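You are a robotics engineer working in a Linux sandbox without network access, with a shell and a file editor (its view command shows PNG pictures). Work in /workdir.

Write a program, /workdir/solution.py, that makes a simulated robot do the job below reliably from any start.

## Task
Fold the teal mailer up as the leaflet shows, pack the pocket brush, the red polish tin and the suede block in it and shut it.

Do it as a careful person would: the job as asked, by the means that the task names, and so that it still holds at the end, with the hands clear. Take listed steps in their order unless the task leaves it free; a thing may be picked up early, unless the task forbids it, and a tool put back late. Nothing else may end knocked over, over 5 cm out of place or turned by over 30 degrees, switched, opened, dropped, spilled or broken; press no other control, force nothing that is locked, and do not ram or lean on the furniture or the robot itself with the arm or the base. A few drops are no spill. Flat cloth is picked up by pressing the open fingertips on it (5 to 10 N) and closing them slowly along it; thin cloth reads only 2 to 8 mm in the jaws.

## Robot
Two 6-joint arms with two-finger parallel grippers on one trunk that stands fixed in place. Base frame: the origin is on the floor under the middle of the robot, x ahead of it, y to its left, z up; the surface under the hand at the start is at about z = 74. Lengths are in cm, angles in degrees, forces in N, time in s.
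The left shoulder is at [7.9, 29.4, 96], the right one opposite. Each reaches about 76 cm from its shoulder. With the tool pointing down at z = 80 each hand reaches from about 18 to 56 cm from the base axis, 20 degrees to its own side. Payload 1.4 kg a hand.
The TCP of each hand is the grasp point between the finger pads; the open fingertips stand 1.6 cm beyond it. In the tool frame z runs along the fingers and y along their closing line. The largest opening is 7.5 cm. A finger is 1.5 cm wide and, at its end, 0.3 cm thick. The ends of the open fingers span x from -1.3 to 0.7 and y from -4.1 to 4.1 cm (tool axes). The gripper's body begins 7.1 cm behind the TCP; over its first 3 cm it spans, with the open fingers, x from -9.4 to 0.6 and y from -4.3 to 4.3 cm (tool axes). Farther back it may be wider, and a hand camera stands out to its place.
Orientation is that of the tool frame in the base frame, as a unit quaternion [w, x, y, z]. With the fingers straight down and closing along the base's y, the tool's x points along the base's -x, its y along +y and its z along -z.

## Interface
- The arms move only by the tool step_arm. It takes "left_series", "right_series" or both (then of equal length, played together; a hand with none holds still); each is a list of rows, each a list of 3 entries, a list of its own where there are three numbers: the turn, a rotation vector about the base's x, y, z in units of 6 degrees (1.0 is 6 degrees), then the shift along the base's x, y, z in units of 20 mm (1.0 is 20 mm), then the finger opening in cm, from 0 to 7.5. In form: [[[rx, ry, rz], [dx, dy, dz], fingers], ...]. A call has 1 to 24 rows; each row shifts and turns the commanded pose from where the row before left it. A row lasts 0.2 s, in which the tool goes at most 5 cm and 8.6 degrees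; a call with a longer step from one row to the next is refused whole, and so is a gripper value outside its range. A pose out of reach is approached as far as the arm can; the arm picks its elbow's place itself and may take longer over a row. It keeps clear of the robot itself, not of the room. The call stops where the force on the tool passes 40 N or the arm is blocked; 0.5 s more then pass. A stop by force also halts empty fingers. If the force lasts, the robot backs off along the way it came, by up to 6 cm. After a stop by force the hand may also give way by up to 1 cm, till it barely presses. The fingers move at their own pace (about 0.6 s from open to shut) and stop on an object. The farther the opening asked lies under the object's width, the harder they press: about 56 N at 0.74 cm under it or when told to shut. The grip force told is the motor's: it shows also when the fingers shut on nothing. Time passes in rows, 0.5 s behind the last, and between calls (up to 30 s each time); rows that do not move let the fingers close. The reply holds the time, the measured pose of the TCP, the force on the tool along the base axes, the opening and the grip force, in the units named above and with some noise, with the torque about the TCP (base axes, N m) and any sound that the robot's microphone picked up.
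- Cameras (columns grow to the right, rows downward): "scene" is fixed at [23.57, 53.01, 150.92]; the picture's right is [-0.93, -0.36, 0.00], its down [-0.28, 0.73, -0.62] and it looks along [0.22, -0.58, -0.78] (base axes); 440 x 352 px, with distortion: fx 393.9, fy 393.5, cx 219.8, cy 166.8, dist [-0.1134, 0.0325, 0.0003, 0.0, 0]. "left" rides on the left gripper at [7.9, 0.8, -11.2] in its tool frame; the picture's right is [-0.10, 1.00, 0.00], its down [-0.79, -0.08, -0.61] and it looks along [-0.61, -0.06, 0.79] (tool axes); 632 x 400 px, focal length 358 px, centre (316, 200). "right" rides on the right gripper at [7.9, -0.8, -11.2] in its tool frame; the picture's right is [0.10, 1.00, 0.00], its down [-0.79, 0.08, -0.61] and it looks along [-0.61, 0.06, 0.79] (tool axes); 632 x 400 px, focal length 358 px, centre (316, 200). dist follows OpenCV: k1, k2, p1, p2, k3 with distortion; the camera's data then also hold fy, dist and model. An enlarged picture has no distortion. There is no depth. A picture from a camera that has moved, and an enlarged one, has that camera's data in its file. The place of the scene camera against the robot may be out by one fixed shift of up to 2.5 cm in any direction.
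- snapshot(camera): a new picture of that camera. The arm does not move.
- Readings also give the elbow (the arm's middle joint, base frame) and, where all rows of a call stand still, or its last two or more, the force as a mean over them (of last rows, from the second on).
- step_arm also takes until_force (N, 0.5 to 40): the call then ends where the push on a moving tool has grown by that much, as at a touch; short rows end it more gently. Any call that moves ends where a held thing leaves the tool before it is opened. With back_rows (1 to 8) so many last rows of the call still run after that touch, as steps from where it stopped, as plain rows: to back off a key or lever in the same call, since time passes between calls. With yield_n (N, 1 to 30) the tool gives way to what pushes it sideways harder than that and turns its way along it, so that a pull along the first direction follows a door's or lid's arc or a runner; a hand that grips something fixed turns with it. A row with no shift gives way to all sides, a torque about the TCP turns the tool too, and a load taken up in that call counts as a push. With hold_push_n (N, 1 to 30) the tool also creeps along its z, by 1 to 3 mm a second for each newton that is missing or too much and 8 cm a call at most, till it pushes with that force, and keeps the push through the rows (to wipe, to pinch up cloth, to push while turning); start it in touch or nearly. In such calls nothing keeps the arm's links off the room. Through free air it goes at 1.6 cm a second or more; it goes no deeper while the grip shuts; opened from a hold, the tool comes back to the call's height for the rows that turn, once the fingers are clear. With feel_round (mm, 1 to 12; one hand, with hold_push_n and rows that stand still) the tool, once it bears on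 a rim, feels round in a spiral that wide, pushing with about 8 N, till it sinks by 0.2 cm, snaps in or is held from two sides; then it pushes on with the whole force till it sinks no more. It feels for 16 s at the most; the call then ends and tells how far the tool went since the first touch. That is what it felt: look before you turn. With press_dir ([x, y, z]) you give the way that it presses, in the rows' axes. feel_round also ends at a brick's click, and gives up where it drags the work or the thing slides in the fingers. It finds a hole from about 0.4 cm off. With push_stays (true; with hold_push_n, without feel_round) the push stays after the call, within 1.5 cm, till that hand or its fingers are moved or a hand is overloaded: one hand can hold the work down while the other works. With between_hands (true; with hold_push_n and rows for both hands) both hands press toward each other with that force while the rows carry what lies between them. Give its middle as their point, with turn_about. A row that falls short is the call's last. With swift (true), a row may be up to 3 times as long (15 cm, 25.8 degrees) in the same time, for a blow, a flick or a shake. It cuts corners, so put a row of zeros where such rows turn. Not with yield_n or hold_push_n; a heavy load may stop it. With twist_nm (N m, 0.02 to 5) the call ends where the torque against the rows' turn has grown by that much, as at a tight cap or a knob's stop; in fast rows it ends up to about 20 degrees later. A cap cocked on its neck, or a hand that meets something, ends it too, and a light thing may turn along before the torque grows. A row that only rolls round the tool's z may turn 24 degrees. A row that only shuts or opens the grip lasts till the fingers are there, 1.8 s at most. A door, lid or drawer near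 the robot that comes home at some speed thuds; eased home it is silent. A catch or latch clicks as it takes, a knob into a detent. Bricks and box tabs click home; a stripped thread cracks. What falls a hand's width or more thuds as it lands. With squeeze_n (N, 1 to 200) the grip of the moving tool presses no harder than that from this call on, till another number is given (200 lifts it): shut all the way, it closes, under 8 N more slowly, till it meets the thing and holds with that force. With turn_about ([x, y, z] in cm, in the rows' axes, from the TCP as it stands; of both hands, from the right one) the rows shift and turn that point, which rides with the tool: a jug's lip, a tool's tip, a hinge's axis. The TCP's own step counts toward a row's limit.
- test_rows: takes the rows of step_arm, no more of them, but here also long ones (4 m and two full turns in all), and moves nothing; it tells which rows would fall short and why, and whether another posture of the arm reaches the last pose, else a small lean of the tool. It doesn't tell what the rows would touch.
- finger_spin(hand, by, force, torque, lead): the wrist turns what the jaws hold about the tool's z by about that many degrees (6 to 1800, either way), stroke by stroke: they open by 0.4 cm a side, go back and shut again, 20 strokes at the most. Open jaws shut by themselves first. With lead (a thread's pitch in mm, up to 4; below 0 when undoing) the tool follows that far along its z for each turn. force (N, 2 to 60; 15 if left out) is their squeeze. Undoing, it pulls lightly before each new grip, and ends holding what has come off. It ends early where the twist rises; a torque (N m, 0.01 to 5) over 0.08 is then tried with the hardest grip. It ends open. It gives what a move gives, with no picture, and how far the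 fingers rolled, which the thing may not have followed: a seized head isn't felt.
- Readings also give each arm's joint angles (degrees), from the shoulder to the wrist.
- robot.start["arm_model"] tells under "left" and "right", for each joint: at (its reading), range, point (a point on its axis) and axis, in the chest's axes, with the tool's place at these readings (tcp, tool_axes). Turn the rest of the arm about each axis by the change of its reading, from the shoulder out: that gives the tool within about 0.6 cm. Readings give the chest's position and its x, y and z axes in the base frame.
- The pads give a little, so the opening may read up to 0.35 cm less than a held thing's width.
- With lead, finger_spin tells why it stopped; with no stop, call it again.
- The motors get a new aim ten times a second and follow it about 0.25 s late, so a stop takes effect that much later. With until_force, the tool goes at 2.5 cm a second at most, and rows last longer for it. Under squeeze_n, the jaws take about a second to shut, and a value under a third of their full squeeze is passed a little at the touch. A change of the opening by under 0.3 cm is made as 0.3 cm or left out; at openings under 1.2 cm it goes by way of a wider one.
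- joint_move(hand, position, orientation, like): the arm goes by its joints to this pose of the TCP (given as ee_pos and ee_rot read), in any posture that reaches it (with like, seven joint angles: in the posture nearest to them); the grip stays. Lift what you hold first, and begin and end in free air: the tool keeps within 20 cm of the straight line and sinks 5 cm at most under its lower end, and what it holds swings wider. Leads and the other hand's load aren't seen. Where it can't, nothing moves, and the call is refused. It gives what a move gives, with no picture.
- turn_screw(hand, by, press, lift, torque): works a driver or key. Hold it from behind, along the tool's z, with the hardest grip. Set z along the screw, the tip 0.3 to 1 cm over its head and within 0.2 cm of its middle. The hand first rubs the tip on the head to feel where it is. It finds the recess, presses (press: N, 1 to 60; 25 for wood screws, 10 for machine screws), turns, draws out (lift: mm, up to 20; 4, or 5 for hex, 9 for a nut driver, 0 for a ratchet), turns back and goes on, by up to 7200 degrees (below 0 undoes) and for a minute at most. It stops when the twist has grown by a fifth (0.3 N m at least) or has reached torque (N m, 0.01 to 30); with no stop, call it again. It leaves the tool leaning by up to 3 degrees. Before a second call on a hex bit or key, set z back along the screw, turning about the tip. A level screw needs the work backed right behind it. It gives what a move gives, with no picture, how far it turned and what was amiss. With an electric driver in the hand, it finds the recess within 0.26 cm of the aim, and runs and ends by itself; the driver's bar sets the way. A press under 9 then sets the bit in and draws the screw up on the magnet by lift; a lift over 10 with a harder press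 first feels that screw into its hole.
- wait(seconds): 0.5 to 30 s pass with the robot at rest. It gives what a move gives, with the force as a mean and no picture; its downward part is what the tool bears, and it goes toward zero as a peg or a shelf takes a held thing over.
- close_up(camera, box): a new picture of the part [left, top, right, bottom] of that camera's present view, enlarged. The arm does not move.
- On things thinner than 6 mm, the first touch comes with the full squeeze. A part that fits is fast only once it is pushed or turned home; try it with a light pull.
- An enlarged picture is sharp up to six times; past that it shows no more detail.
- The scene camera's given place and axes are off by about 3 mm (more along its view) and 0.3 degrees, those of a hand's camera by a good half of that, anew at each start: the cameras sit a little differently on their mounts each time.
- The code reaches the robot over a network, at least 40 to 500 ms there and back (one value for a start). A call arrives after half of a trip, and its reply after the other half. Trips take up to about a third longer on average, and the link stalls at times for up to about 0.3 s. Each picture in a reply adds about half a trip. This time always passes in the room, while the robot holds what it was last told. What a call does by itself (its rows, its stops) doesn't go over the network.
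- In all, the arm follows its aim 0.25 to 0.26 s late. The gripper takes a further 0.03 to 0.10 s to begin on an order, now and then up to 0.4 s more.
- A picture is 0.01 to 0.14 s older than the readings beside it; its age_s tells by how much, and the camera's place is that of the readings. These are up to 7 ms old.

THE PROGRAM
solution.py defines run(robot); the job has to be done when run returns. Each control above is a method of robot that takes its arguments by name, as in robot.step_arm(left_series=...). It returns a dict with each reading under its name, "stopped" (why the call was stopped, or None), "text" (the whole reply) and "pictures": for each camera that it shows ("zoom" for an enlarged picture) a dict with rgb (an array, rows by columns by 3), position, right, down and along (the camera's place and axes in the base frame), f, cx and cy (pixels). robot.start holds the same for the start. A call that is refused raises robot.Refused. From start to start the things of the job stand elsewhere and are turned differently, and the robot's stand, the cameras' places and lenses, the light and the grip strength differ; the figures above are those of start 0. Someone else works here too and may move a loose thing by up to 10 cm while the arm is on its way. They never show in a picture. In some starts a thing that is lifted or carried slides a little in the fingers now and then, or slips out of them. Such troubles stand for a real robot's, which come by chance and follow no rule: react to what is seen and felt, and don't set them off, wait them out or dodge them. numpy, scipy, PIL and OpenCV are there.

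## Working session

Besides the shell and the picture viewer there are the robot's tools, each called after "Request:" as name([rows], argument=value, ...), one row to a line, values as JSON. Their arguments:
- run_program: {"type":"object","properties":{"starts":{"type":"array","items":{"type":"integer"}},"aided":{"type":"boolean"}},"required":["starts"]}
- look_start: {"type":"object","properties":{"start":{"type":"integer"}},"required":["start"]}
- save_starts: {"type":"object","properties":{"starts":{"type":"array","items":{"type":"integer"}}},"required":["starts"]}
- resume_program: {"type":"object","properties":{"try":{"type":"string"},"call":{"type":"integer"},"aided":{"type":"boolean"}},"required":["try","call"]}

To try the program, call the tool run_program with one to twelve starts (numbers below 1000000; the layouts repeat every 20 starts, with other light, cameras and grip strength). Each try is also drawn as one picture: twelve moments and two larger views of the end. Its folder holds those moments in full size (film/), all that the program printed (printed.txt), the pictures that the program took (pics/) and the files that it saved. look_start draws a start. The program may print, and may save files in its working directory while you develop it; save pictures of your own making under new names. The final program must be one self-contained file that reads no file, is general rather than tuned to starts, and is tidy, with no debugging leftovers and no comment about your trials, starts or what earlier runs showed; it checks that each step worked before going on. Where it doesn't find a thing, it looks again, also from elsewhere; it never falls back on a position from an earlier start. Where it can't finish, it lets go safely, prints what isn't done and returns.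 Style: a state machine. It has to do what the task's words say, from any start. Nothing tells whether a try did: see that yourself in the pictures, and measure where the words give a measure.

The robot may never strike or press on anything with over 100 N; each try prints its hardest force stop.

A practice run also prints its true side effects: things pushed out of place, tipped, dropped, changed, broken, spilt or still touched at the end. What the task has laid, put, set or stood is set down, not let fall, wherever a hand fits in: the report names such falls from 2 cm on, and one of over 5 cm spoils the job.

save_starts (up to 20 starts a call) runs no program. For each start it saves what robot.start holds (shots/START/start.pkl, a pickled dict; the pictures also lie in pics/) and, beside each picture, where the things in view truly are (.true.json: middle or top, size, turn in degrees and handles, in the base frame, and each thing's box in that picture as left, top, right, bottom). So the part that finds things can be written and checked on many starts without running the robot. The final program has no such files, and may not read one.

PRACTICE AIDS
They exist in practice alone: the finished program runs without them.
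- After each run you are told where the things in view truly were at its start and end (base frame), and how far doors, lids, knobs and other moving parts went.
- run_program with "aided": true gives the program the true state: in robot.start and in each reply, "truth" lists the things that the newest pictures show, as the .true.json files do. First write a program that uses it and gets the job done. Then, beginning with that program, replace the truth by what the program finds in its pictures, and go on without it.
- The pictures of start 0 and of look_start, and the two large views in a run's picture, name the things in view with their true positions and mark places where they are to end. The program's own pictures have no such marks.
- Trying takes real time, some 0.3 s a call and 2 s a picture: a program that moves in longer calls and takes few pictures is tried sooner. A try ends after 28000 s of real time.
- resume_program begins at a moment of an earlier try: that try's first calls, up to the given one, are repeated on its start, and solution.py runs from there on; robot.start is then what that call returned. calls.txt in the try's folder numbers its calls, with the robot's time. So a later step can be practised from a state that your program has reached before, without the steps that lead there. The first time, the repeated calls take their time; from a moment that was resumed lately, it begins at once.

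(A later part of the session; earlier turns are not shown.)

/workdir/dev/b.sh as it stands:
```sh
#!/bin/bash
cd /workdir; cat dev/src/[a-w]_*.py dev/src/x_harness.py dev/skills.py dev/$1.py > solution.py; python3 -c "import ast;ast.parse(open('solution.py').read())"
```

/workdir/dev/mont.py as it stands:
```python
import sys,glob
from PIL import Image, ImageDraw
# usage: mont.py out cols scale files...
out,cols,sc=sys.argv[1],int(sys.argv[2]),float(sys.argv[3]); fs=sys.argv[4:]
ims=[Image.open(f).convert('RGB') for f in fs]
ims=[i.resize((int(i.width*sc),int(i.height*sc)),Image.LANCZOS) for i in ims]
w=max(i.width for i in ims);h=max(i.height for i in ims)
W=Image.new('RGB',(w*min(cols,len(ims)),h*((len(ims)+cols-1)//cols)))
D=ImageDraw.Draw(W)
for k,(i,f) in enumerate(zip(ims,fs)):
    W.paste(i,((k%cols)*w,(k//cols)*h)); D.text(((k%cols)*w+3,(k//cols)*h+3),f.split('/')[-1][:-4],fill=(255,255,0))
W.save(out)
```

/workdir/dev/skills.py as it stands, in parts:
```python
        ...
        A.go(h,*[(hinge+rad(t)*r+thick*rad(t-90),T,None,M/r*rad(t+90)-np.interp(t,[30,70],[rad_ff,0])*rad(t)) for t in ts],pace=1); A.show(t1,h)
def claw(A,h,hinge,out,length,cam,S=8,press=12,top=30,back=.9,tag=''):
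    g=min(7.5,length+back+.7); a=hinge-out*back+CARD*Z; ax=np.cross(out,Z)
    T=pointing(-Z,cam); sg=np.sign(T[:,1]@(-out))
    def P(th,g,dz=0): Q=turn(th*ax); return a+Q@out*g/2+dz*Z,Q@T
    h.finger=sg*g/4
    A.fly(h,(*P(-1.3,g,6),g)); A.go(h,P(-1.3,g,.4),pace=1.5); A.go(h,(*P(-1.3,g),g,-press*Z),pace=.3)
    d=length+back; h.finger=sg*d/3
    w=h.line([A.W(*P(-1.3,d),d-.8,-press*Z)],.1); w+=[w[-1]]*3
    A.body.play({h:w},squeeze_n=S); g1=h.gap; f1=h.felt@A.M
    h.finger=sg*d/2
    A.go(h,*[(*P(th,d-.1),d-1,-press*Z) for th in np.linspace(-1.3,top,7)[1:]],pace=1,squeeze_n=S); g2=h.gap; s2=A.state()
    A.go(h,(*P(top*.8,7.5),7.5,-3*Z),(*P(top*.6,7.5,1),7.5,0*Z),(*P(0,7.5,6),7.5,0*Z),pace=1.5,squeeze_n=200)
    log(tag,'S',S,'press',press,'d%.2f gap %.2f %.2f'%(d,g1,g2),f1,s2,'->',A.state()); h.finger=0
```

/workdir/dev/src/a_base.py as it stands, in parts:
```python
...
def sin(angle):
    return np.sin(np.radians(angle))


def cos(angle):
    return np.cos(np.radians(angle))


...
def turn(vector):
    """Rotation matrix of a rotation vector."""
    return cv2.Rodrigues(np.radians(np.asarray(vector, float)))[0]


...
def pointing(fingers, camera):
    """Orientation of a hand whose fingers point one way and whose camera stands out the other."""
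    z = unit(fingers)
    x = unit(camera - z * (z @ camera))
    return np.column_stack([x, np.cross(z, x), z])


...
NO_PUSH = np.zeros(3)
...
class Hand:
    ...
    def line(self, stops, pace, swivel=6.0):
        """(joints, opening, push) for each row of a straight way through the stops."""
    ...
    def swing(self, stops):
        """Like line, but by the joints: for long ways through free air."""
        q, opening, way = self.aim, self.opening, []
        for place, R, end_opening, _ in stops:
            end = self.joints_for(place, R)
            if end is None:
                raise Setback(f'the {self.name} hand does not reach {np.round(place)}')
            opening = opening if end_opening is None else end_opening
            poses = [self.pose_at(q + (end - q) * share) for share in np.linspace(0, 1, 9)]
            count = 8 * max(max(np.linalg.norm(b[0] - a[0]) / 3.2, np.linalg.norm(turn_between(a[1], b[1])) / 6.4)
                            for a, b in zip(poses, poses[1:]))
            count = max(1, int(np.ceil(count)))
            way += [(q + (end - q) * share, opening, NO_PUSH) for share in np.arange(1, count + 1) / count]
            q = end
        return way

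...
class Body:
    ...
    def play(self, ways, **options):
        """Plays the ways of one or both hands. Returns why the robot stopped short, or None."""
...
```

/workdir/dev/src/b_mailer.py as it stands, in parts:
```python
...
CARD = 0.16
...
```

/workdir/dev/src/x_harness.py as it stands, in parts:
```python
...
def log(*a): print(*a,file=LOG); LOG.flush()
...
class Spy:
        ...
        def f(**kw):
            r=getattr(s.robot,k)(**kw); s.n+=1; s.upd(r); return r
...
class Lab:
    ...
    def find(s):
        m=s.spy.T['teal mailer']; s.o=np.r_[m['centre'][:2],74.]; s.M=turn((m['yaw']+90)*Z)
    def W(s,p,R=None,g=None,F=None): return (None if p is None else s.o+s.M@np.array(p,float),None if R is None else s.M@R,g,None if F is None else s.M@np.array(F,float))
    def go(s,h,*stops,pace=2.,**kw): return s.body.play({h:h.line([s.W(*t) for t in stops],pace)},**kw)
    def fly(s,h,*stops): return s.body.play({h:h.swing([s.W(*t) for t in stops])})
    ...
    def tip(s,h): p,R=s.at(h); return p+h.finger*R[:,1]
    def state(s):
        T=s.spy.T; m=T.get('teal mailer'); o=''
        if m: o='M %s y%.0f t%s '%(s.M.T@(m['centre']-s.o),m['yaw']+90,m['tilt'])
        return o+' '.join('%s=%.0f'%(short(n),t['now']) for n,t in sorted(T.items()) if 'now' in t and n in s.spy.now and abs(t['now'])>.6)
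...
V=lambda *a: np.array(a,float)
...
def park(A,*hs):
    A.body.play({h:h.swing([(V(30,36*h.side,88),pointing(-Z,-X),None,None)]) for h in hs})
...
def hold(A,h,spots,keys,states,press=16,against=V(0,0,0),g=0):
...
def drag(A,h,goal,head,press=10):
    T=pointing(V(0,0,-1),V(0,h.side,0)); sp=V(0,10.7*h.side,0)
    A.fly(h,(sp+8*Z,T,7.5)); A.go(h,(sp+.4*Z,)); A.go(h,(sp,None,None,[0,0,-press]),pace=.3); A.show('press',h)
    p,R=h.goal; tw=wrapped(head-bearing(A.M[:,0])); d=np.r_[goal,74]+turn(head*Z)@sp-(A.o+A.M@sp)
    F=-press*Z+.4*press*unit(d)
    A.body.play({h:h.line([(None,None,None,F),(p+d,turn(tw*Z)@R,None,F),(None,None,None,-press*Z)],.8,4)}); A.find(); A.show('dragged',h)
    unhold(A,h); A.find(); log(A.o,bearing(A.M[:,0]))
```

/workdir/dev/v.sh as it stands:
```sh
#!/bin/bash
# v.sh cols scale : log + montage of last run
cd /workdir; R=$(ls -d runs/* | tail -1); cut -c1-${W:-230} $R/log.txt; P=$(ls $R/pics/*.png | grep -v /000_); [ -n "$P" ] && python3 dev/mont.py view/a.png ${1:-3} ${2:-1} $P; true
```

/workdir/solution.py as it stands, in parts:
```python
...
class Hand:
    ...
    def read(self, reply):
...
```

```bash
cd /workdir; python3 - <<'E'
s=open('dev/src/x_harness.py').read()
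s+='''
def safely(f):
    def run(robot):
        try: f(robot)
        except Exception:
            import traceback; log(traceback.format_exc()[-700:])
    return run
'''
open('dev/src/x_harness.py','w').write(s)
E
sed -i 's/^cd \/workdir; cat \(.*\) > solution.py;/cd \/workdir; (cat \1; echo "run=safely(run)") > solution.py;/' dev/b.sh; cat dev/b.sh; dev/b.sh x8
```

```text
#!/bin/bash
cd /workdir; (cat dev/src/[a-w]_*.py dev/src/x_harness.py dev/skills.py dev/$1.py; echo "run=safely(run)") > solution.py; python3 -c "import ast;ast.parse(open('solution.py').read())"
```

Request:
run_program(starts=[9], aided=true)

```text
start 9: the program ran to its end; ended at 298 s after 173 calls; force stops 0; side effects: care box is still touched; picture: runs/035_start9/film.png
truly, at the start (base frame, cm): teal mailer middle [41.1, -4.5, 74.1], turned -112.0 degrees; pocket brush middle [53.4, 19.4, 75.0], turned -10.0 degrees; teal mailer inside top [41.5, -4.6, 74.2], turned -112.0 degrees; red polish tin middle [65.1, -39.6, 74.9], turned 12.0 degrees; suede block middle [43.8, -28.6, 74.9], turned 52.0 degrees; teal mailer front wall middle [34.3, -1.7, 74.1], turned to 0.0 degrees (shut 90.0, open 0.0); teal mailer right inner wall middle [34.9, -19.5, 74.1], turned to -0.0 degrees (shut 90.0, open 0.0); teal mailer left front ear middle [38.2, 7.5, 74.1], turned to -0.0 degrees (shut 90.0, open 0.0); teal mailer right wall top middle [36.0, -17.0, 74.1], turned to -0.0 degrees (shut 90.0, open 0.0); teal mailer right outer wall middle [37.0, -14.4, 74.1], turned to -0.0 degrees (shut 90.0, open 0.0); teal mailer right front ear middle [30.6, -10.9, 74.1], turned to -0.0 degrees (shut 90.0, open 0.0); teal mailer right back ear middle [44.1, -16.4, 74.1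], turned to 0.0 degrees (shut 90.0, open 0.0); teal mailer left outer wall middle [45.2, 5.4, 74.1], turned to -0.0 degrees (shut 90.0, open 0.0); teal mailer left wall top middle [46.3, 8.0, 74.1], turned to -0.0 degrees (shut 90.0, open 0.0); teal mailer right lid wing middle [51.4, -18.6, 74.1], turned to 0.0 degrees (shut 90.0, open 0.0); teal mailer left inner wall middle [47.3, 10.6, 74.1], turned to -0.0 degrees (shut 90.0, open 0.0)
truly, at the end (base frame, cm): teal mailer middle [38.6, 0.0, 74.1], turned -113.0 degrees; pocket brush middle [53.4, 19.4, 75.0], turned -10.0 degrees; teal mailer inside top [38.9, -0.1, 74.2], turned -113.0 degrees; red polish tin middle [65.1, -39.6, 74.9], turned 12.0 degrees; suede block middle [43.8, -28.6, 74.9], turned 52.0 degrees; teal mailer back wall middle [45.4, -2.9, 74.1], turned to 0.0 degrees (shut 90.0, open 0.0); teal mailer front wall middle [31.7, 2.9, 74.1], turned to -0.0 degrees (shut 90.0, open 0.0); teal mailer left front ear middle [35.8, 12.0, 74.1], turned to 0.1 degrees (shut 90.0, open 0.0); teal mailer right back ear middle [41.3, -12.0, 74.1], turned to 0.1 degrees (shut 90.0, open 0.0); teal mailer lid middle [52.1, -5.8, 74.1], turned to -0.0 degrees (shut 90.0, open 0.0); teal mailer left back ear middle [49.2, 6.3, 74.1], turned to 0.2 degrees (shut 90.0, open 0.0); teal mailer right outer wall middle [34.3, -9.8, 74.1], turned to 0.0 degrees (shut 90.0, open 0.0); teal mailer left outer wall middle [42.8, 9.9, 74.1], turned to 0.1 degrees (shut 90.0, open 0.0); teal mailer right front ear middle [28.0, -6.2, 74.1], turned to 0.1 degrees (shut 90.0, open 0.0); teal mailer right lid wing middle [48.6, -14.3, 74.1], turned to 0.0 degrees (shut 90.0, open 0.0); teal mailer left lid wing middle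 [55.9, 2.6, 74.1], turned to 0.1 degrees (shut 90.0, open 0.0)
truly, parts that move: teal mailer front wall turns from 90 (shut) to 0 (open) degrees: 0 at the start, 0 to 4.1 on the way, -0 at the end; teal mailer right inner wall turns from 90 (shut) to 0 (open) degrees: -0 at the start, -0 to -0 on the way, -0 at the end; teal mailer left front ear turns from 90 (shut) to 0 (open) degrees: -0 at the start, -0 to 0.1 on the way, 0.1 at the end; teal mailer right wall top turns from 90 (shut) to 0 (open) degrees: -0 at the start, -0 to -0 on the way, -0 at the end; teal mailer right outer wall turns from 90 (shut) to 0 (open) degrees: -0 at the start, -0 to 0.1 on the way, 0 at the end; teal mailer right front ear turns from 90 (shut) to 0 (open) degrees: -0 at the start, -0 to 0.1 on the way, 0.1 at the end; teal mailer right back ear turns from 90 (shut) to 0 (open) degrees: 0 at the start, 0 to 0.1 on the way, 0.1 at the end; teal mailer left outer wall turns from 90 (shut) to 0 (open) degrees: -0 at the start, -0 to 0.1 on the way, 0.1 at the end
```

```bash
cd /workdir; dev/v.sh
```

```text
4 press |l p[-0.4 10.5 0.1] e[-0.4 -0.2 0.1] F[ 0.5  0.2 -12.5] g7.5 | M [0.  0.  0.1] y-22 t0 
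5 dragged |l p[-0.5 10.7 0.2] e[-0.  0.  0.2] F[ 0.5  0.2 -11.6] g7.5 | M [0.  0.  0.1] y-23 t0 
[38.3 -0.1 74. ] -23.0
holder right ((4, 1, 0), 300, 45, 210, array([ 3.6, 15.2,  3.2, 10.1]))
10 hold |r p[ 3.8 0.8 -0.4] e[-0.2 -0.2 -0.6] F[ -2.6  1.6 -19.9] g0.0 | M [0.  0.  0.1] y-23 t0 
8 4 2 in  z-0.03 0.17,0.03:0.00 0.24,-0.01:0.01 0.21,0.10:0.05 0.19,0.22:0.16 0.20,0.33:0.29 0.19,0.35:0.31
8 4 2 in  z-0.05 0.15,0.05:-0.00 0.24,0.04:-0.00 0.20,0.09:0.01 0.19,0.20:0.11 0.20,0.31:0.21 0.21,0.33:0.23
5 4 4 in  z-0.04 0.17,0.00:-0.00 0.22,0.02:-0.00 0.21,0.09:0.03 0.19,0.13:0.05 0.21,0.25:0.19 0.20,0.26:0.21
5 4 4 in  z-0.03 0.15,-0.01:0.00 0.19,0.03:0.00 0.16,0.05:0.00 0.14,0.15:0.11 0.15,0.18:0.13 0.15,0.24:0.18
3 4 6 in  z-0.03 0.14,-0.03:-0.00 0.19,0.00:-0.00 0.18,0.02:0.00 0.16,0.16:0.14 0.15,0.32:0.28 0.14,0.33:0.30
3 4 6 in  z-0.04 0.13,0.00:-0.00 0.21,0.02:-0.00 0.18,0.06:0.00 0.16,0.24:0.14 0.17,0.23:0.15 0.16,0.25:0.17
0 4 2 out z-0.07 0.17,0.08:-0.00 0.23,0.06:-0.00 0.19,0.11:0.00 0.17,0.21:0.10 0.17,0.33:0.22 0.18,0.33:0.24
-3 4 2 out z-0.06 0.11,0.09:-0.00 0.18,0.09:-0.00 0.15,0.14:0.04 0.14,0.16:0.05 0.14,0.20:0.08 0.13,0.23:0.11
8 4 0 out z-0.01 -1.33,0.34:-0.00 -2.54,0.69:-0.00 -2.49,0.92:-0.00 -2.70,1.27:-0.00 -2.83,1.52:-0.00 -2.85,1.54:-0.00
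8 6.5 2 in  z-0.02 0.06,0.00:0.00 0.08,0.02:0.00 0.07,0.06:0.02 0.04,0.17:0.11 0.06,0.40:0.33 0.06,0.40:0.34
8 6.5 2 in  z-0.04 0.02,0.02:0.00 0.07,0.03:-0.00 0.06,0.07:0.01 0.05,0.10:0.04 0.06,0.33:0.26 0.05,0.34:0.27
5 6.5 4 in  z-0.05 -0.00,0.00:-0.00 0.06,0.02:0.00 0.03,0.09:0.04 0.02,0.12:0.05 0.00,0.44:0.35 0.01,0.44:0.37
5 6.5 4 in  z-0.04 0.08,-0.01:-0.00 0.14,0.01:-0.00 0.10,0.10:0.06 0.10,0.12:0.08 0.09,0.23:0.17 0.09,0.25:0.19
3 6.5 6 in  z-0.03 0.07,-0.01:-0.00 0.11,-0.03:-0.00 0.08,0.02:0.00 0.08,0.23:0.15 0.07,0.40:0.36 0.07,0.40:0.37
3 6.5 6 in  z-0.04 0.05,-0.02:-0.00 0.10,-0.01:-0.00 0.10,0.10:0.05 0.06,0.17:0.11 0.08,0.29:0.23 0.07,0.30:0.25
0 6.5 2 out z-0.05 0.15,-0.00:-0.00 0.18,0.02:-0.00 0.16,0.12:0.05 0.15,0.13:0.07 0.13,0.38:0.31 0.12,0.39:0.32
-3 6.5 2 out z-0.05 0.15,-0.00:-0.00 0.20,0.01:-0.00 0.17,0.06:0.00 0.15,0.19:0.11 0.13,0.43:0.36 0.12,0.45:0.37
8 6.5 0 out z-0.04 -0.02,0.12:-0.00 -0.01,0.15:-0.00 -0.04,0.19:-0.00 -3.64,1.79:0.00 -4.47,2.24:0.00 -4.50,2.27:0.00
173 end | M [0.1 0.  0.1] y-23 t0 
```

```bash
cd /workdir; cat > dev/x8.py <<'E'
def trial(A,h,hinge,out,length,cam,tilt,push,g,outer,push2,lift,down=2,name='front wall'):
    Tt=lambda t:pointing(-out*sin(t)-Z*cos(t),cam); T=Tt(tilt)
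    sg=np.sign(T[:,1]@(-out)); w=-(g/2+.25) if outer else g/2
    off=lambda t:Tt(t)[:,1]*sg*w; h.finger=-sg*w
    e=hinge+out*length; o=[]
    def rec(): p=A.tip(h); o.append('%.2f,%.2f:%.0f'%((p-e)@out,p[2]-z,A.spy.T['teal mailer '+name]['now']))
    A.go(h,(e+.7*out+1.2*Z+off(tilt),T,g,0*Z),pace=1.5)
    A.go(h,(e+.7*out+.3*Z+off(tilt),),(e+.7*out-.1*Z+off(tilt),T,g,-down*Z),pace=.3); z=A.tip(h)[2]; b=e+z*Z
    A.go(h,(b+off(tilt),T,g,-2*out-down*Z),(None,None,None,-(push+down)*out-down*Z),pace=.2); rec()
    A.go(h,(None,None,None,-push*out-.5*Z),(b+lift*Z+off(tilt),None,None,-push*out+1*Z),pace=.15); rec()
    b=b+lift*Z
    for t0,t1 in ((tilt,20),(20,40)):
        A.go(h,*[(b+off(t),Tt(t),None,-push2*out+1*Z) for t in np.linspace(t0,t1,5)[1:]]); rec()
    A.go(h,(b+1*Z+off(40),None,None,-push2*out+3*Z),pace=.25); rec()
    b=e+off(tilt)
    A.go(h,(None,None,None,0*Z),(e+off(40)+1.5*out+2*Z,),(b+1.3*out+5.5*Z,T),(b-2*out+5.5*Z,),(b-1.2*out+.1*Z,None,None,-6*Z),(b-.8*out+1.2*Z,None,None,0*Z),pace=1.5)
    log(tilt,push,g,'out' if outer else 'in ',push2,lift,'z%.2f'%z,' '.join(o),A.state())
def run(robot):
    A=Lab(robot,9); L,R=A.L,A.R
    park(A,R); drag(A,L,[40,0],-22); park(A,L)
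    T0=pointing(V(sin(8),0,-cos(8)),V(0,1,0))
    hold(A,R,[(4,1,0)],[(V(-9,4,2),T0,2),(V(-4,4,2),T0,6)],[{'front':30}],press=20,against=-3*X)
    A.fly(L,(V(-11,4,6),T0,2))
    for a in ((4,4,5,0,4,.3),(0,4,0,1,4,.4),(4,5,5,0,5,.3),(0,5,0,1,5,.4),(4,5,5,0,7,.3),(0,5,0,1,7,.4)):
      for i in range(2):
        A.find(); trial(A,L,V(-4.85,3,0),-X,5.16,Y,*a)
E
dev/b.sh x8
```

```text
(no output)
```

Request:
run_program(starts=[9], aided=true)

```text
start 9: the program ran to its end; ended at 230 s after 107 calls; force stops 0; side effects: care box is still touched; care box back is still touched; picture: runs/036_start9/film.png
truly, at the start (base frame, cm): teal mailer middle [41.1, -4.5, 74.1], turned -112.0 degrees; pocket brush middle [53.4, 19.4, 75.0], turned -10.0 degrees; teal mailer inside top [41.5, -4.6, 74.2], turned -112.0 degrees; red polish tin middle [65.1, -39.6, 74.9], turned 12.0 degrees; suede block middle [43.8, -28.6, 74.9], turned 52.0 degrees; teal mailer front wall middle [34.3, -1.7, 74.1], turned to 0.0 degrees (shut 90.0, open 0.0); teal mailer right inner wall middle [34.9, -19.5, 74.1], turned to -0.0 degrees (shut 90.0, open 0.0); teal mailer left front ear middle [38.2, 7.5, 74.1], turned to -0.0 degrees (shut 90.0, open 0.0); teal mailer right wall top middle [36.0, -17.0, 74.1], turned to -0.0 degrees (shut 90.0, open 0.0); teal mailer right outer wall middle [37.0, -14.4, 74.1], turned to -0.0 degrees (shut 90.0, open 0.0); teal mailer right front ear middle [30.6, -10.9, 74.1], turned to -0.0 degrees (shut 90.0, open 0.0); teal mailer right back ear middle [44.1, -16.4, 74.1], turned to 0.0 degrees (shut 90.0, open 0.0); teal mailer left outer wall middle [45.2, 5.4, 74.1], turned to -0.0 degrees (shut 90.0, open 0.0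); teal mailer left wall top middle [46.3, 8.0, 74.1], turned to -0.0 degrees (shut 90.0, open 0.0); teal mailer right lid wing middle [51.4, -18.6, 74.1], turned to 0.0 degrees (shut 90.0, open 0.0); teal mailer left inner wall middle [47.3, 10.6, 74.1], turned to -0.0 degrees (shut 90.0, open 0.0)
truly, at the end (base frame, cm): teal mailer middle [40.4, -0.3, 74.1], turned -113.0 degrees; pocket brush middle [53.4, 19.4, 75.0], turned -10.0 degrees; teal mailer inside top [40.8, -0.5, 74.2], turned -113.0 degrees; red polish tin middle [65.1, -39.6, 74.9], turned 12.0 degrees; suede block middle [43.8, -28.6, 74.9], turned 52.0 degrees; teal mailer back wall middle [47.3, -3.2, 74.1], turned to 0.0 degrees (shut 90.0, open 0.0); teal mailer front wall middle [33.6, 2.5, 74.1], turned to -0.0 degrees (shut 90.0, open 0.0); teal mailer left front ear middle [37.5, 11.6, 74.1], turned to 1.3 degrees (shut 90.0, open 0.0); teal mailer lid middle [54.0, -6.0, 74.1], turned to -0.0 degrees (shut 90.0, open 0.0); teal mailer left back ear middle [50.9, 6.0, 74.1], turned to 0.3 degrees (shut 90.0, open 0.0); teal mailer right back ear middle [43.3, -12.3, 74.1], turned to 0.1 degrees (shut 90.0, open 0.0); teal mailer left outer wall middle [44.5, 9.5, 74.1], turned to 0.1 degrees (shut 90.0, open 0.0); teal mailer right outer wall middle [36.3, -10.2, 74.1], turned to 0.1 degrees (shut 90.0, open 0.0); teal mailer right front ear middle [29.9, -6.7, 74.1], turned to 1.3 degrees (shut 90.0, open 0.0); teal mailer left lid wing middle [57.7, 2.4, 74.1], turned to 0.0 degrees (shut 90.0, open 0.0); teal mailer right lid wing middle [50.6, -14.5, 74.1], turned to 0.1 degrees (shut 90.0, open 0.0)
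truly, parts that move: teal mailer front wall turns from 90 (shut) to 0 (open) degrees: 0 at the start, 0 to 4.5 on the way, -0 at the end; teal mailer right inner wall turns from 90 (shut) to 0 (open) degrees: -0 at the start, -0 to -0 on the way, -0 at the end; teal mailer left front ear turns from 90 (shut) to 0 (open) degrees: -0 at the start, -0 to 1.3 on the way, 1.3 at the end; teal mailer right wall top turns from 90 (shut) to 0 (open) degrees: -0 at the start, -0 to -0 on the way, -0 at the end; teal mailer right outer wall turns from 90 (shut) to 0 (open) degrees: -0 at the start, -0 to 0.1 on the way, 0.1 at the end; teal mailer right front ear turns from 90 (shut) to 0 (open) degrees: -0 at the start, -0 to 1.4 on the way, 1.3 at the end; teal mailer right back ear turns from 90 (shut) to 0 (open) degrees: 0 at the start, 0 to 0.1 on the way, 0.1 at the end; teal mailer left outer wall turns from 90 (shut) to 0 (open) degrees: -0 at the start, -0 to 0.1 on the way, 0.1 at the end
```

```bash
cd /workdir; dev/v.sh
```

```text
4 press |l p[-0.4 10.6 0.1] e[-0.4 -0.1 0.1] F[ 0.3 -0. -11.3] g7.5 | M [0.  0.  0.1] y-22 t0 
5 dragged |l p[-0.5 10.8 0.2] e[ 0.1 -0.2 0.2] F[ 0.3  0.5 -11.4] g7.5 | M [0.  0.  0.1] y-23 t0 
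[40.3 -0.4 74. ] -23.0
holder right ((4, 1, 0), 300, 45, 210, array([ 3.6, 17.2,  3.2, 10.1]))
10 hold |r p[ 4.1 1. -0.3] e[ 0.1 0. -0.5] F[ -2.8  1.1 -19.9] g0.0 | M [0.  0.  0.1] y-23 t0 
4 4 5 in  4 0.3 z-0.03 -0.01,0.02:-0 0.00,0.25:2 0.07,0.45:4 0.09,0.23:1 -2.62,3.73:0 M [0.  0.  0.1] y-23 t0 
4 4 5 in  4 0.3 z-0.03 0.02,0.04:0 0.03,0.29:2 0.04,0.43:4 0.11,0.24:1 -2.44,3.54:0 M [0.  0.  0.1] y-23 t0 
CLEAR hands,platform,table [12.9 -0.1  3.4]
CLEAR hands,platform,table [ 6.1 -0.7  3.4]
0 4 0 out 4 0.4 z-0.07 0.00,0.07:-0 0.01,0.33:2 -2.98,2.14:1 -2.01,2.09:1 -2.55,4.08:1 M [0.  0.  0.1] y-23 t0 
CLEAR hands,platform,table [12.9 -0.1  3.4]
CLEAR hands,platform,table [ 6.1 -0.7  3.4]
0 4 0 out 4 0.4 z-0.07 0.03,0.11:-0 -1.66,0.75:1 -2.95,2.27:1 -2.03,2.04:1 -2.52,4.09:1 M [-0.   0.1  0.1] y-23 t0 
4 5 5 in  5 0.3 z-0.03 -0.06,0.01:-0 -0.03,0.33:3 -0.03,0.51:4 -3.01,2.66:1 -3.33,4.39:1 M [0.  0.  0.1] y-23 t0 RFE=1
4 5 5 in  5 0.3 z-0.04 -0.10,0.04:-0 -0.11,0.53:4 -0.07,0.42:4 -2.47,2.17:0 -3.15,4.30:0 M [0.  0.  0.1] y-23 t0 LFE=1 RFE=1
CLEAR hands,platform,table [13.  -0.1  3.4]
CLEAR hands,platform,table [ 6.1 -0.7  3.4]
0 5 0 out 5 0.4 z-0.02 -0.10,0.01:-0 -2.64,0.91:1 -3.50,2.49:1 -2.34,2.38:1 -2.94,4.35:1 M [ 0.1 -0.1  0.1] y-23 t0 LFE=1 RFE=1
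CLEAR hands,platform,table [12.9  0.   3.4]
CLEAR hands,platform,table [ 6.  -0.6  3.4]
0 5 0 out 5 0.4 z-0.05 0.04,0.06:-0 -1.67,0.85:1 -3.53,2.53:1 -2.28,2.32:1 -2.89,4.37:1 M [0.  0.  0.1] y-23 t0 LFE=1 RFE=1
4 5 5 in  7 0.3 z-0.02 0.01,0.01:0 0.02,0.40:4 -0.03,0.52:4 -3.79,3.44:1 -3.98,5.05:1 M [-0.   0.1  0.1] y-23 t0 LFE=1 RFE=1
4 5 5 in  7 0.3 z-0.03 -0.07,0.05:0 -0.06,0.39:4 -0.10,0.52:4 -3.20,2.86:0 -4.13,5.22:0 M [0.  0.  0.1] y-23 t0 LFE=1 RFE=1
0 5 0 out 7 0.4 z-0.05 -0.00,0.01:-0 0.01,0.40:4 -4.82,3.51:1 -3.29,3.25:1 -3.84,5.44:1 M [0.  0.  0.1] y-23 t0 LFE=1 RFE=1
0 5 0 out 7 0.4 z-0.07 -0.02,0.06:-0 -0.08,0.48:4 -4.78,3.42:1 -3.35,3.27:1 -3.88,5.25:1 M [0.  0.  0.1] y-23 t0 LFE=1 RFE=1
```

```bash
cd /workdir
grep -l close_up runs/*/calls.txt | head -3; ls runs/00[1-4]*/pics | head -40; python3 -c "
import json;d=json.load(open('shots/0/pics/000_scene.true.json'));print([ (t['name'],t.get('box')) for t in (d if isinstance(d,list) else d['things']) if 'eaf' in t['name']])"
```

```text
runs/002_start8/calls.txt
runs/003_start3/calls.txt
runs/005_start8/calls.txt
runs/002_start8/pics:
000_left.json
000_left.png
000_right.json
000_right.png
000_scene.json
000_scene.png
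001_zoom.json
001_zoom.png
002_zoom.json
002_zoom.png
003_zoom.json
003_zoom.png
004_zoom.json
004_zoom.png

runs/003_start3/pics:
000_left.json
000_left.png
000_right.json
000_right.png
000_scene.json
000_scene.png
001_zoom.json
001_zoom.png
002_zoom.json
002_zoom.png
003_zoom.json
003_zoom.png
004_zoom.json
004_zoom.png
005_zoom.json
005_zoom.png
006_zoom.json
006_zoom.png
008_left.json
008_left.png

runs/004_start14/pics:
000_left.json
[]
```

View /workdir/runs/036_start9/film.png

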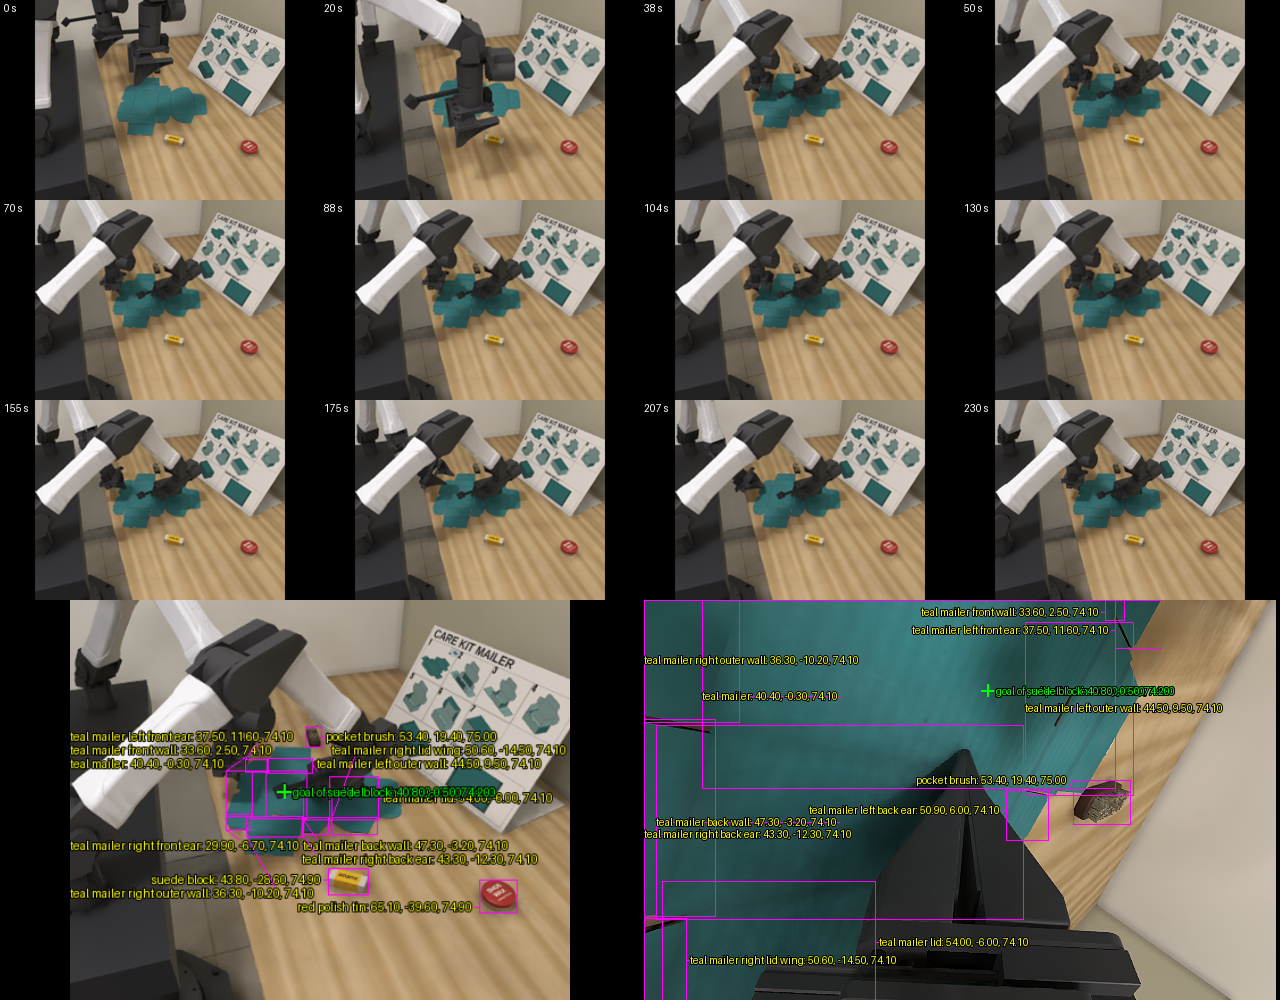

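```bash
cd /workdir; python3 dev/mont.py view/a.png 3 0.7 runs/003_start3/pics/00[1-6]_zoom.png
```

```text
(no output)
```

View /workdir/view/a.png

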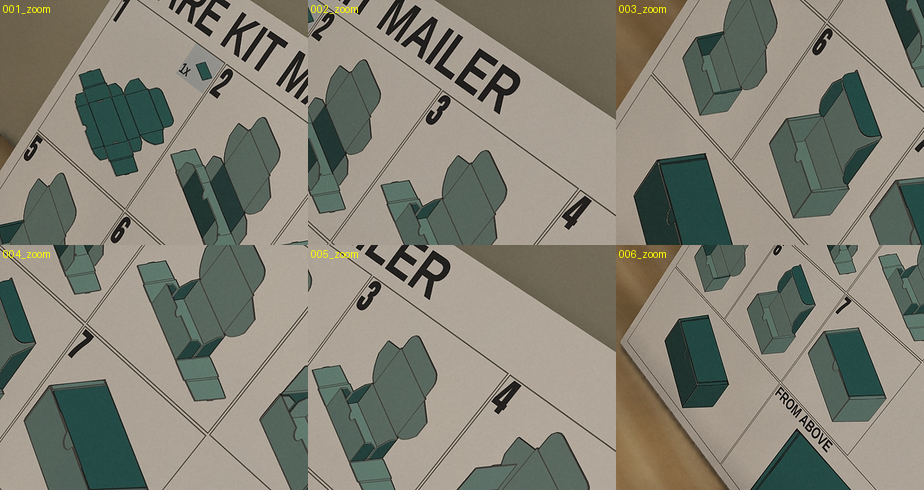

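```bash
cd /workdir
cat dev/top.py; cat dev/mont.py
```

```text
import pickle,sys,numpy as np,cv2
sys.path.insert(0,'dev')
from e2 import proj
k=3;ims=[]
for s in range(20):
    c=pickle.load(open(f'shots/{s}/start.pkl','rb'))['pictures']['scene']
    Y,X=np.meshgrid(np.arange(60,-60,-1/k),np.arange(90,10,-1/k))
    P=np.c_[X.ravel(),Y.ravel(),np.full(X.size,74.)]
    u=proj(c,P).astype(np.float32).reshape(X.shape+(2,))-.5
    im=cv2.remap(c['rgb'],u[...,0],u[...,1],cv2.INTER_LINEAR)
    for x in range(20,90,10):
        for y in range(-50,60,10): cv2.circle(im,(int((60-y)*k),int((90-x)*k)),1 if (x,y)!=(40,0) else 3,(255,0,0),-1)
    cv2.putText(im,str(s),(3,15),0,.5,(255,255,0),2); ims.append(im)
cv2.imwrite('view/a.png',np.vstack([np.hstack(ims[i:i+5]) for i in range(0,20,5)])[...,::-1])
import sys,glob
from PIL import Image, ImageDraw
# usage: mont.py out cols scale files...
out,cols,sc=sys.argv[1],int(sys.argv[2]),float(sys.argv[3]); fs=sys.argv[4:]
ims=[Image.open(f).convert('RGB') for f in fs]
ims=[i.resize((int(i.width*sc),int(i.height*sc)),Image.LANCZOS) for i in ims]
w=max(i.width for i in ims);h=max(i.height for i in ims)
W=Image.new('RGB',(w*min(cols,len(ims)),h*((len(ims)+cols-1)//cols)))
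D=ImageDraw.Draw(W)
for k,(i,f) in enumerate(zip(ims,fs)):
    W.paste(i,((k%cols)*w,(k//cols)*h)); D.text(((k%cols)*w+3,(k//cols)*h+3),f.split('/')[-1][:-4],fill=(255,255,0))
W.save(out)
```

```bash
cd /workdir; python3 dev/top.py
```

```text
(no output)
```

View /workdir/view/a.png

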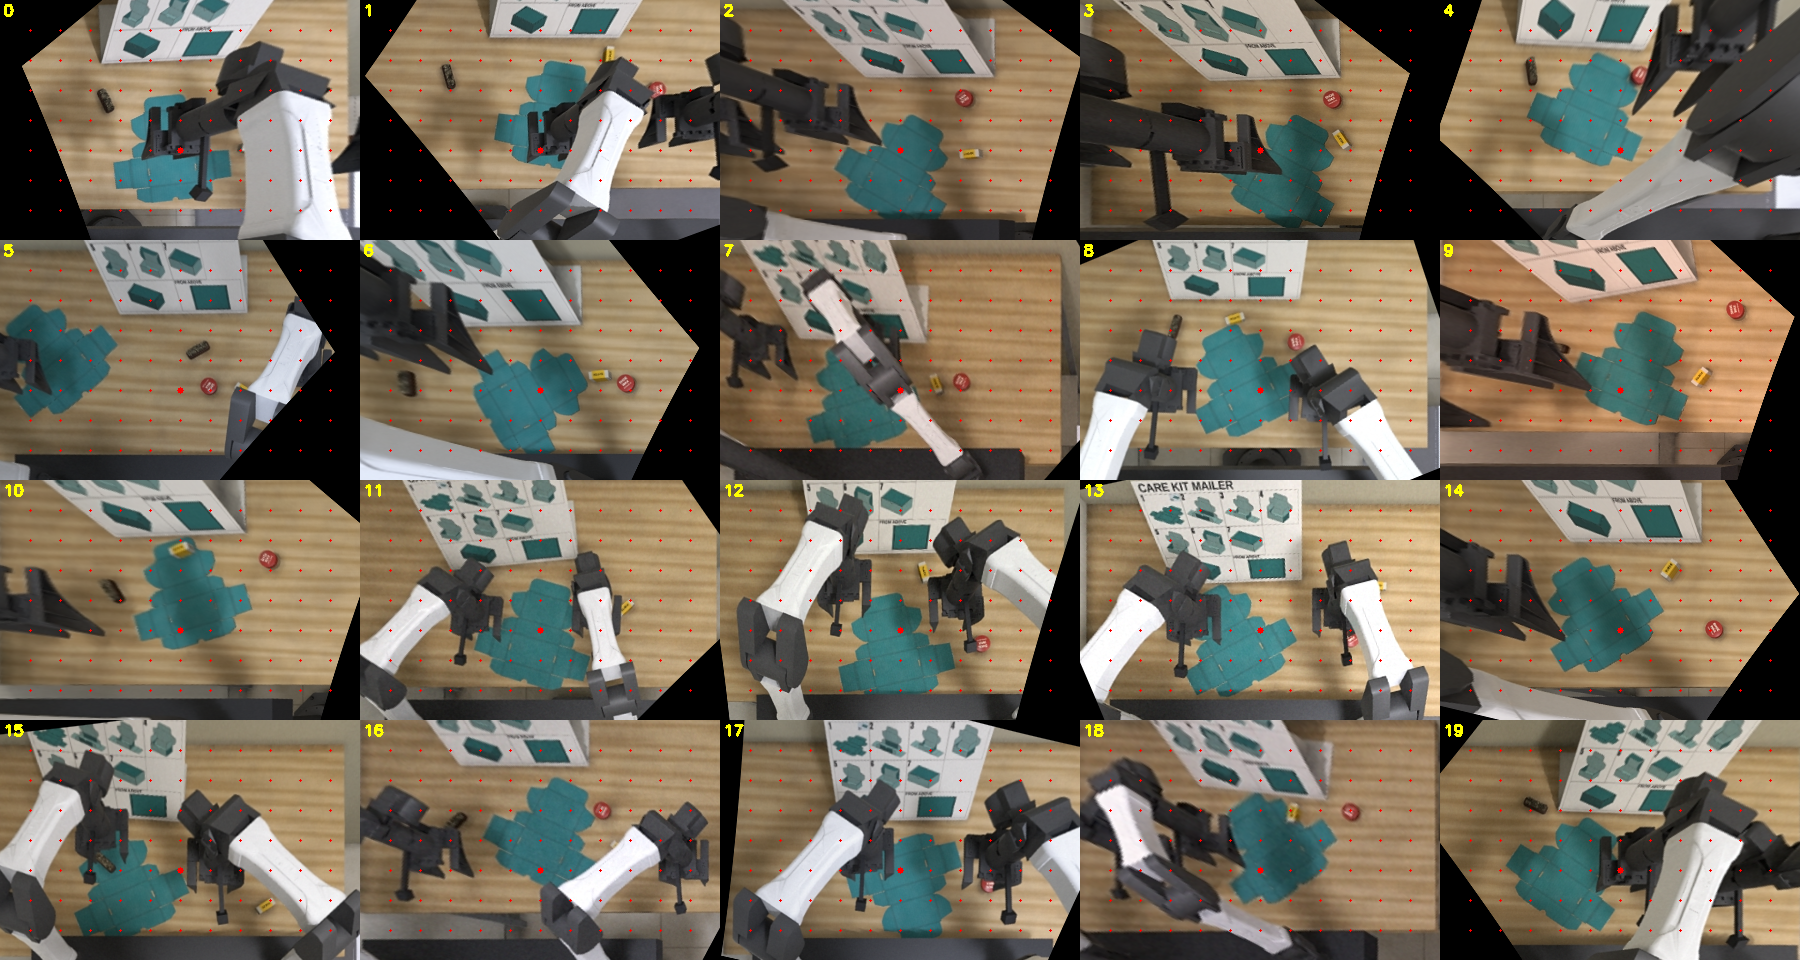

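```bash
cd /workdir; python3 - <<'E'
s=open('dev/skills.py').read()
s=s[:s.index('def claw')]
s+='''def claw(A,h,hinge,out,length,cam,S=8,press=12,top=30,back=.9,lean=0,share=.3,rows=4):
    g=min(7.5,length+back+.7); a=hinge-out*back+(CARD+.6*abs(sin(lean)))*Z; ax=np.cross(out,Z)
    T=turn(lean*np.cross(Z,cam))@pointing(-Z,cam); sg=np.sign(T[:,1]@(-out))
    def P(th,g,dz=0): Q=turn(th*ax); return a+Q@out*g/2+dz*Z,Q@T
    h.finger=sg*g/2*share
    A.go(h,(*P(-1.3,g,1.5),g,0*Z),pace=2.5); A.go(h,P(-1.3,g,.4),(*P(-1.3,g),g,-press*Z),pace=.4)
    d=length+back
    w=h.line([A.W(*P(-1.3,d),d-.8,-press*Z)],.1); w+=[w[-1]]*3
    A.body.play({h:w},squeeze_n=S); g1=h.gap; gf=A.spy.r[h.name+'_gripper_force']
    h.finger=sg*d/2
    A.go(h,*[(*P(th,d-.1),d-1,-press*Z) for th in np.linspace(-1.3,top,rows+1)[1:]],pace=1,squeeze_n=S); g2=h.gap; s2=A.state(); gf2=A.spy.r[h.name+'_gripper_force']
    A.go(h,(*P(top,7.5),7.5,-3*Z),(*P(top*.6,7.5,1),7.5,0*Z),(*P(0,7.5,1.5),7.5,0*Z),pace=1.5,squeeze_n=200)
    log('S',S,'press',press,'lean',lean,'d%.2f gap %.2f %.2f grip %.1f %.1f'%(d,g1,g2,gf,gf2),s2,'->',A.state()); h.finger=0
'''
open('dev/skills.py','w').write(s)
s=open('dev/src/a_base.py').read()
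s=s.replace("""            count = max(1, int(np.ceil(count)))
            way += [(q + (end - q) * share, opening, NO_PUSH)""","""            count = max(1, int(np.ceil(count)))
            way += [(q + (end - q) * share, opening, NO_PUSH)""")
open('dev/src/a_base.py','w').write(s)
E
cat > dev/x9.py <<'E'
def run(robot):
    A=Lab(robot); L,R=A.L,A.R
    park(A,R); drag(A,L,[36,0],0)
    A.fly(L,(V(-7,4,5),pointing(-Z,Y),7))
    for S,lean in ((8,0),(8,0),(10,0),(10,0),(13,0),(13,0),(17,0),(17,0),(10,25),(10,25),(13,25),(13,25)):
        A.find(); claw(A,L,V(-4.85,4,0),-X,5.16,Y,S,S+7,top=9,lean=lean,rows=2)
    A.find(); claw(A,L,V(-4.85,4,0),-X,5.16,Y,12,19,top=22,lean=25)
E
dev/b.sh x9
```

```text
(no output)
```

Request:
run_program(starts=[9], aided=true)

```text
start 9: the program ran to its end; ended at 151 s after 72 calls; force stops 0; side effects: none; picture: runs/037_start9/film.png
truly, at the start (base frame, cm): teal mailer middle [41.1, -4.5, 74.1], turned -112.0 degrees; pocket brush middle [53.4, 19.4, 75.0], turned -10.0 degrees; teal mailer inside top [41.5, -4.6, 74.2], turned -112.0 degrees; red polish tin middle [65.1, -39.6, 74.9], turned 12.0 degrees; suede block middle [43.8, -28.6, 74.9], turned 52.0 degrees; teal mailer front wall middle [34.3, -1.7, 74.1], turned to 0.0 degrees (shut 90.0, open 0.0); teal mailer right inner wall middle [34.9, -19.5, 74.1], turned to -0.0 degrees (shut 90.0, open 0.0); teal mailer left front ear middle [38.2, 7.5, 74.1], turned to -0.0 degrees (shut 90.0, open 0.0); teal mailer right wall top middle [36.0, -17.0, 74.1], turned to -0.0 degrees (shut 90.0, open 0.0); teal mailer right outer wall middle [37.0, -14.4, 74.1], turned to -0.0 degrees (shut 90.0, open 0.0); teal mailer right front ear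 middle [30.6, -10.9, 74.1], turned to -0.0 degrees (shut 90.0, open 0.0); teal mailer right back ear middle [44.1, -16.4, 74.1], turned to 0.0 degrees (shut 90.0, open 0.0); teal mailer left outer wall middle [45.2, 5.4, 74.1], turned to -0.0 degrees (shut 90.0, open 0.0); teal mailer left wall top middle [46.3, 8.0, 74.1], turned to -0.0 degrees (shut 90.0, open 0.0); teal mailer right lid wing middle [51.4, -18.6, 74.1], turned to 0.0 degrees (shut 90.0, open 0.0); teal mailer left inner wall middle [47.3, 10.6, 74.1], turned to -0.0 degrees (shut 90.0, open 0.0)
truly, at the end (base frame, cm): teal mailer middle [35.2, 0.0, 74.1], turned -94.0 degrees; pocket brush middle [53.4, 19.4, 75.0], turned -10.0 degrees; teal mailer inside top [35.6, 0.0, 74.2], turned -94.0 degrees; red polish tin middle [65.1, -39.6, 74.9], turned 12.0 degrees; suede block middle [43.8, -28.6, 74.9], turned 52.0 degrees; teal mailer front wall middle [27.8, 0.5, 74.5], turned to 8.9 degrees (shut 90.0, open 0.0); teal mailer left front ear middle [28.6, 10.4, 74.5], turned to 0.1 degrees (shut 90.0, open 0.0); teal mailer left outer wall middle [35.9, 10.7, 74.1], turned to 0.0 degrees (shut 90.0, open 0.0); teal mailer left wall top middle [36.1, 13.5, 74.1], turned to 0.1 degrees (shut 90.0, open 0.0); teal mailer left inner wall middle [36.3, 16.3, 74.1], turned to -0.0 degrees (shut 90.0, open 0.0); teal mailer right front ear middle [27.2, -9.4, 74.5], turned to 0.1 degrees (shut 90.0, open 0.0); teal mailer back wall middle [42.6, -0.5, 74.1], turned to -0.0 degrees (shut 90.0, open 0.0); teal mailer left back ear middle [43.1, 9.4, 74.1], turned to 0.0 degrees (shut 90.0, open 0.0); teal mailer right outer wall middle [34.4, -10.7, 74.1], turned to 0.1 degrees (shut 90.0, open 0.0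); teal mailer right wall top middle [34.2, -13.5, 74.1], turned to -0.0 degrees (shut 90.0, open 0.0); teal mailer right back ear middle [41.7, -10.4, 74.1], turned to 0.1 degrees (shut 90.0, open 0.0)
truly, parts that move: teal mailer front wall turns from 90 (shut) to 0 (open) degrees: 0 at the start, 0 to 27.7 on the way, 8.9 at the end; teal mailer right inner wall turns from 90 (shut) to 0 (open) degrees: -0 at the start, -0 to -0 on the way, -0 at the end; teal mailer left front ear turns from 90 (shut) to 0 (open) degrees: -0 at the start, -0 to 0.1 on the way, 0.1 at the end; teal mailer right wall top turns from 90 (shut) to 0 (open) degrees: -0 at the start, -0 to -0 on the way, -0 at the end; teal mailer right outer wall turns from 90 (shut) to 0 (open) degrees: -0 at the start, -0 to 0.1 on the way, 0.1 at the end; teal mailer right front ear turns from 90 (shut) to 0 (open) degrees: -0 at the start, -0 to 0.1 on the way, 0.1 at the end; teal mailer right back ear turns from 90 (shut) to 0 (open) degrees: 0 at the start, 0 to 0.1 on the way, 0.1 at the end; teal mailer left outer wall turns from 90 (shut) to 0 (open) degrees: -0 at the start, -0 to -0 on the way, 0 at the end
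```

```bash
cd /workdir; dev/v.sh
```

```text
4 press |l p[-0.3 10.6 0.1] e[-0.3 -0.1 0.1] F[ 0.4  0. -12.1] g7.5 | M [0.  0.  0.1] y-22 t0 
5 dragged |l p[-0.5 10.6 0.2] e[-0.2 -0.  0.2] F[-0. -0.6 -9.9] g7.5 | M [0.  0.  0.1] y-4 t0 
[35.6  0.1 74. ] -4.0
S 8 press 15 lean 0 d6.06 gap 5.96 5.92 grip 9.3 7.5 M [-0.1 -0.   0.1] y-4 t0 FW=13 -> M [0.  0.  0.1] y-4 t0 
S 8 press 15 lean 0 d6.06 gap 6.07 5.99 grip 8.6 6.4 M [-0.1 -0.   0.1] y-4 t0 FW=13 -> M [-0.1 -0.   0.1] y-4 t0 
S 10 press 17 lean 0 d6.06 gap 6.18 6.10 grip 13.1 10.5 M [0.  0.  0.1] y-4 t0 FW=14 -> M [0.  0.  0.1] y-4 t0 
S 10 press 17 lean 0 d6.06 gap 5.77 5.74 grip 12.1 10.5 M [-0.1 -0.   0.1] y-4 t0 FW=13 -> M [-0.1 -0.   0.1] y-4 t0 
S 13 press 20 lean 0 d6.06 gap 6.10 6.07 grip 11.5 8.9 M [ 0.  -0.1  0.1] y-4 t0 FW=14 -> M [ 0.  -0.1  0.1] y-4 t0 
S 13 press 20 lean 0 d6.06 gap 5.88 5.85 grip 14.1 12.3 M [0.  0.  0.1] y-4 t0 FW=13 -> M [0.  0.  0.1] y-4 t0 
S 17 press 24 lean 0 d6.06 gap 5.96 5.92 grip 14.5 14.1 M [-0.1 -0.   0.1] y-4 t0 FW=14 -> M [-0.1 -0.   0.1] y-4 t0 
S 17 press 24 lean 0 d6.06 gap 5.92 5.88 grip 14.9 14.9 M [0.  0.  0.1] y-4 t0 FW=13 -> M [0.  0.  0.1] y-4 t0 
S 10 press 17 lean 25 d6.06 gap 5.74 5.70 grip 11.9 10.1 M [-0.1 -0.   0.1] y-4 t0 FW=12 -> M [0.  0.  0.1] y-4 t0 
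S 10 press 17 lean 25 d6.06 gap 5.92 5.85 grip 13.6 9.9 M [-0.1 -0.   0.1] y-4 t0 FW=12 -> M [-0.1 -0.   0.1] y-4 t0 
S 13 press 20 lean 25 d6.06 gap 5.81 5.77 grip 10.9 9.5 M [0.  0.  0.1] y-4 t0 FW=12 -> M [0.  0.  0.1] y-4 t0 
S 13 press 20 lean 25 d6.06 gap 5.74 5.70 grip 12.2 10.4 M [0.  0.  0.1] y-4 t0 FW=13 -> M [0.  0.  0.1] y-4 t0 
S 12 press 19 lean 25 d6.06 gap 5.88 5.22 grip 14.2 6.0 M [0.  0.  0.1] y-4 t0 FW=28 -> M [0.  0.  0.1] y-4 t0 FW=9
```

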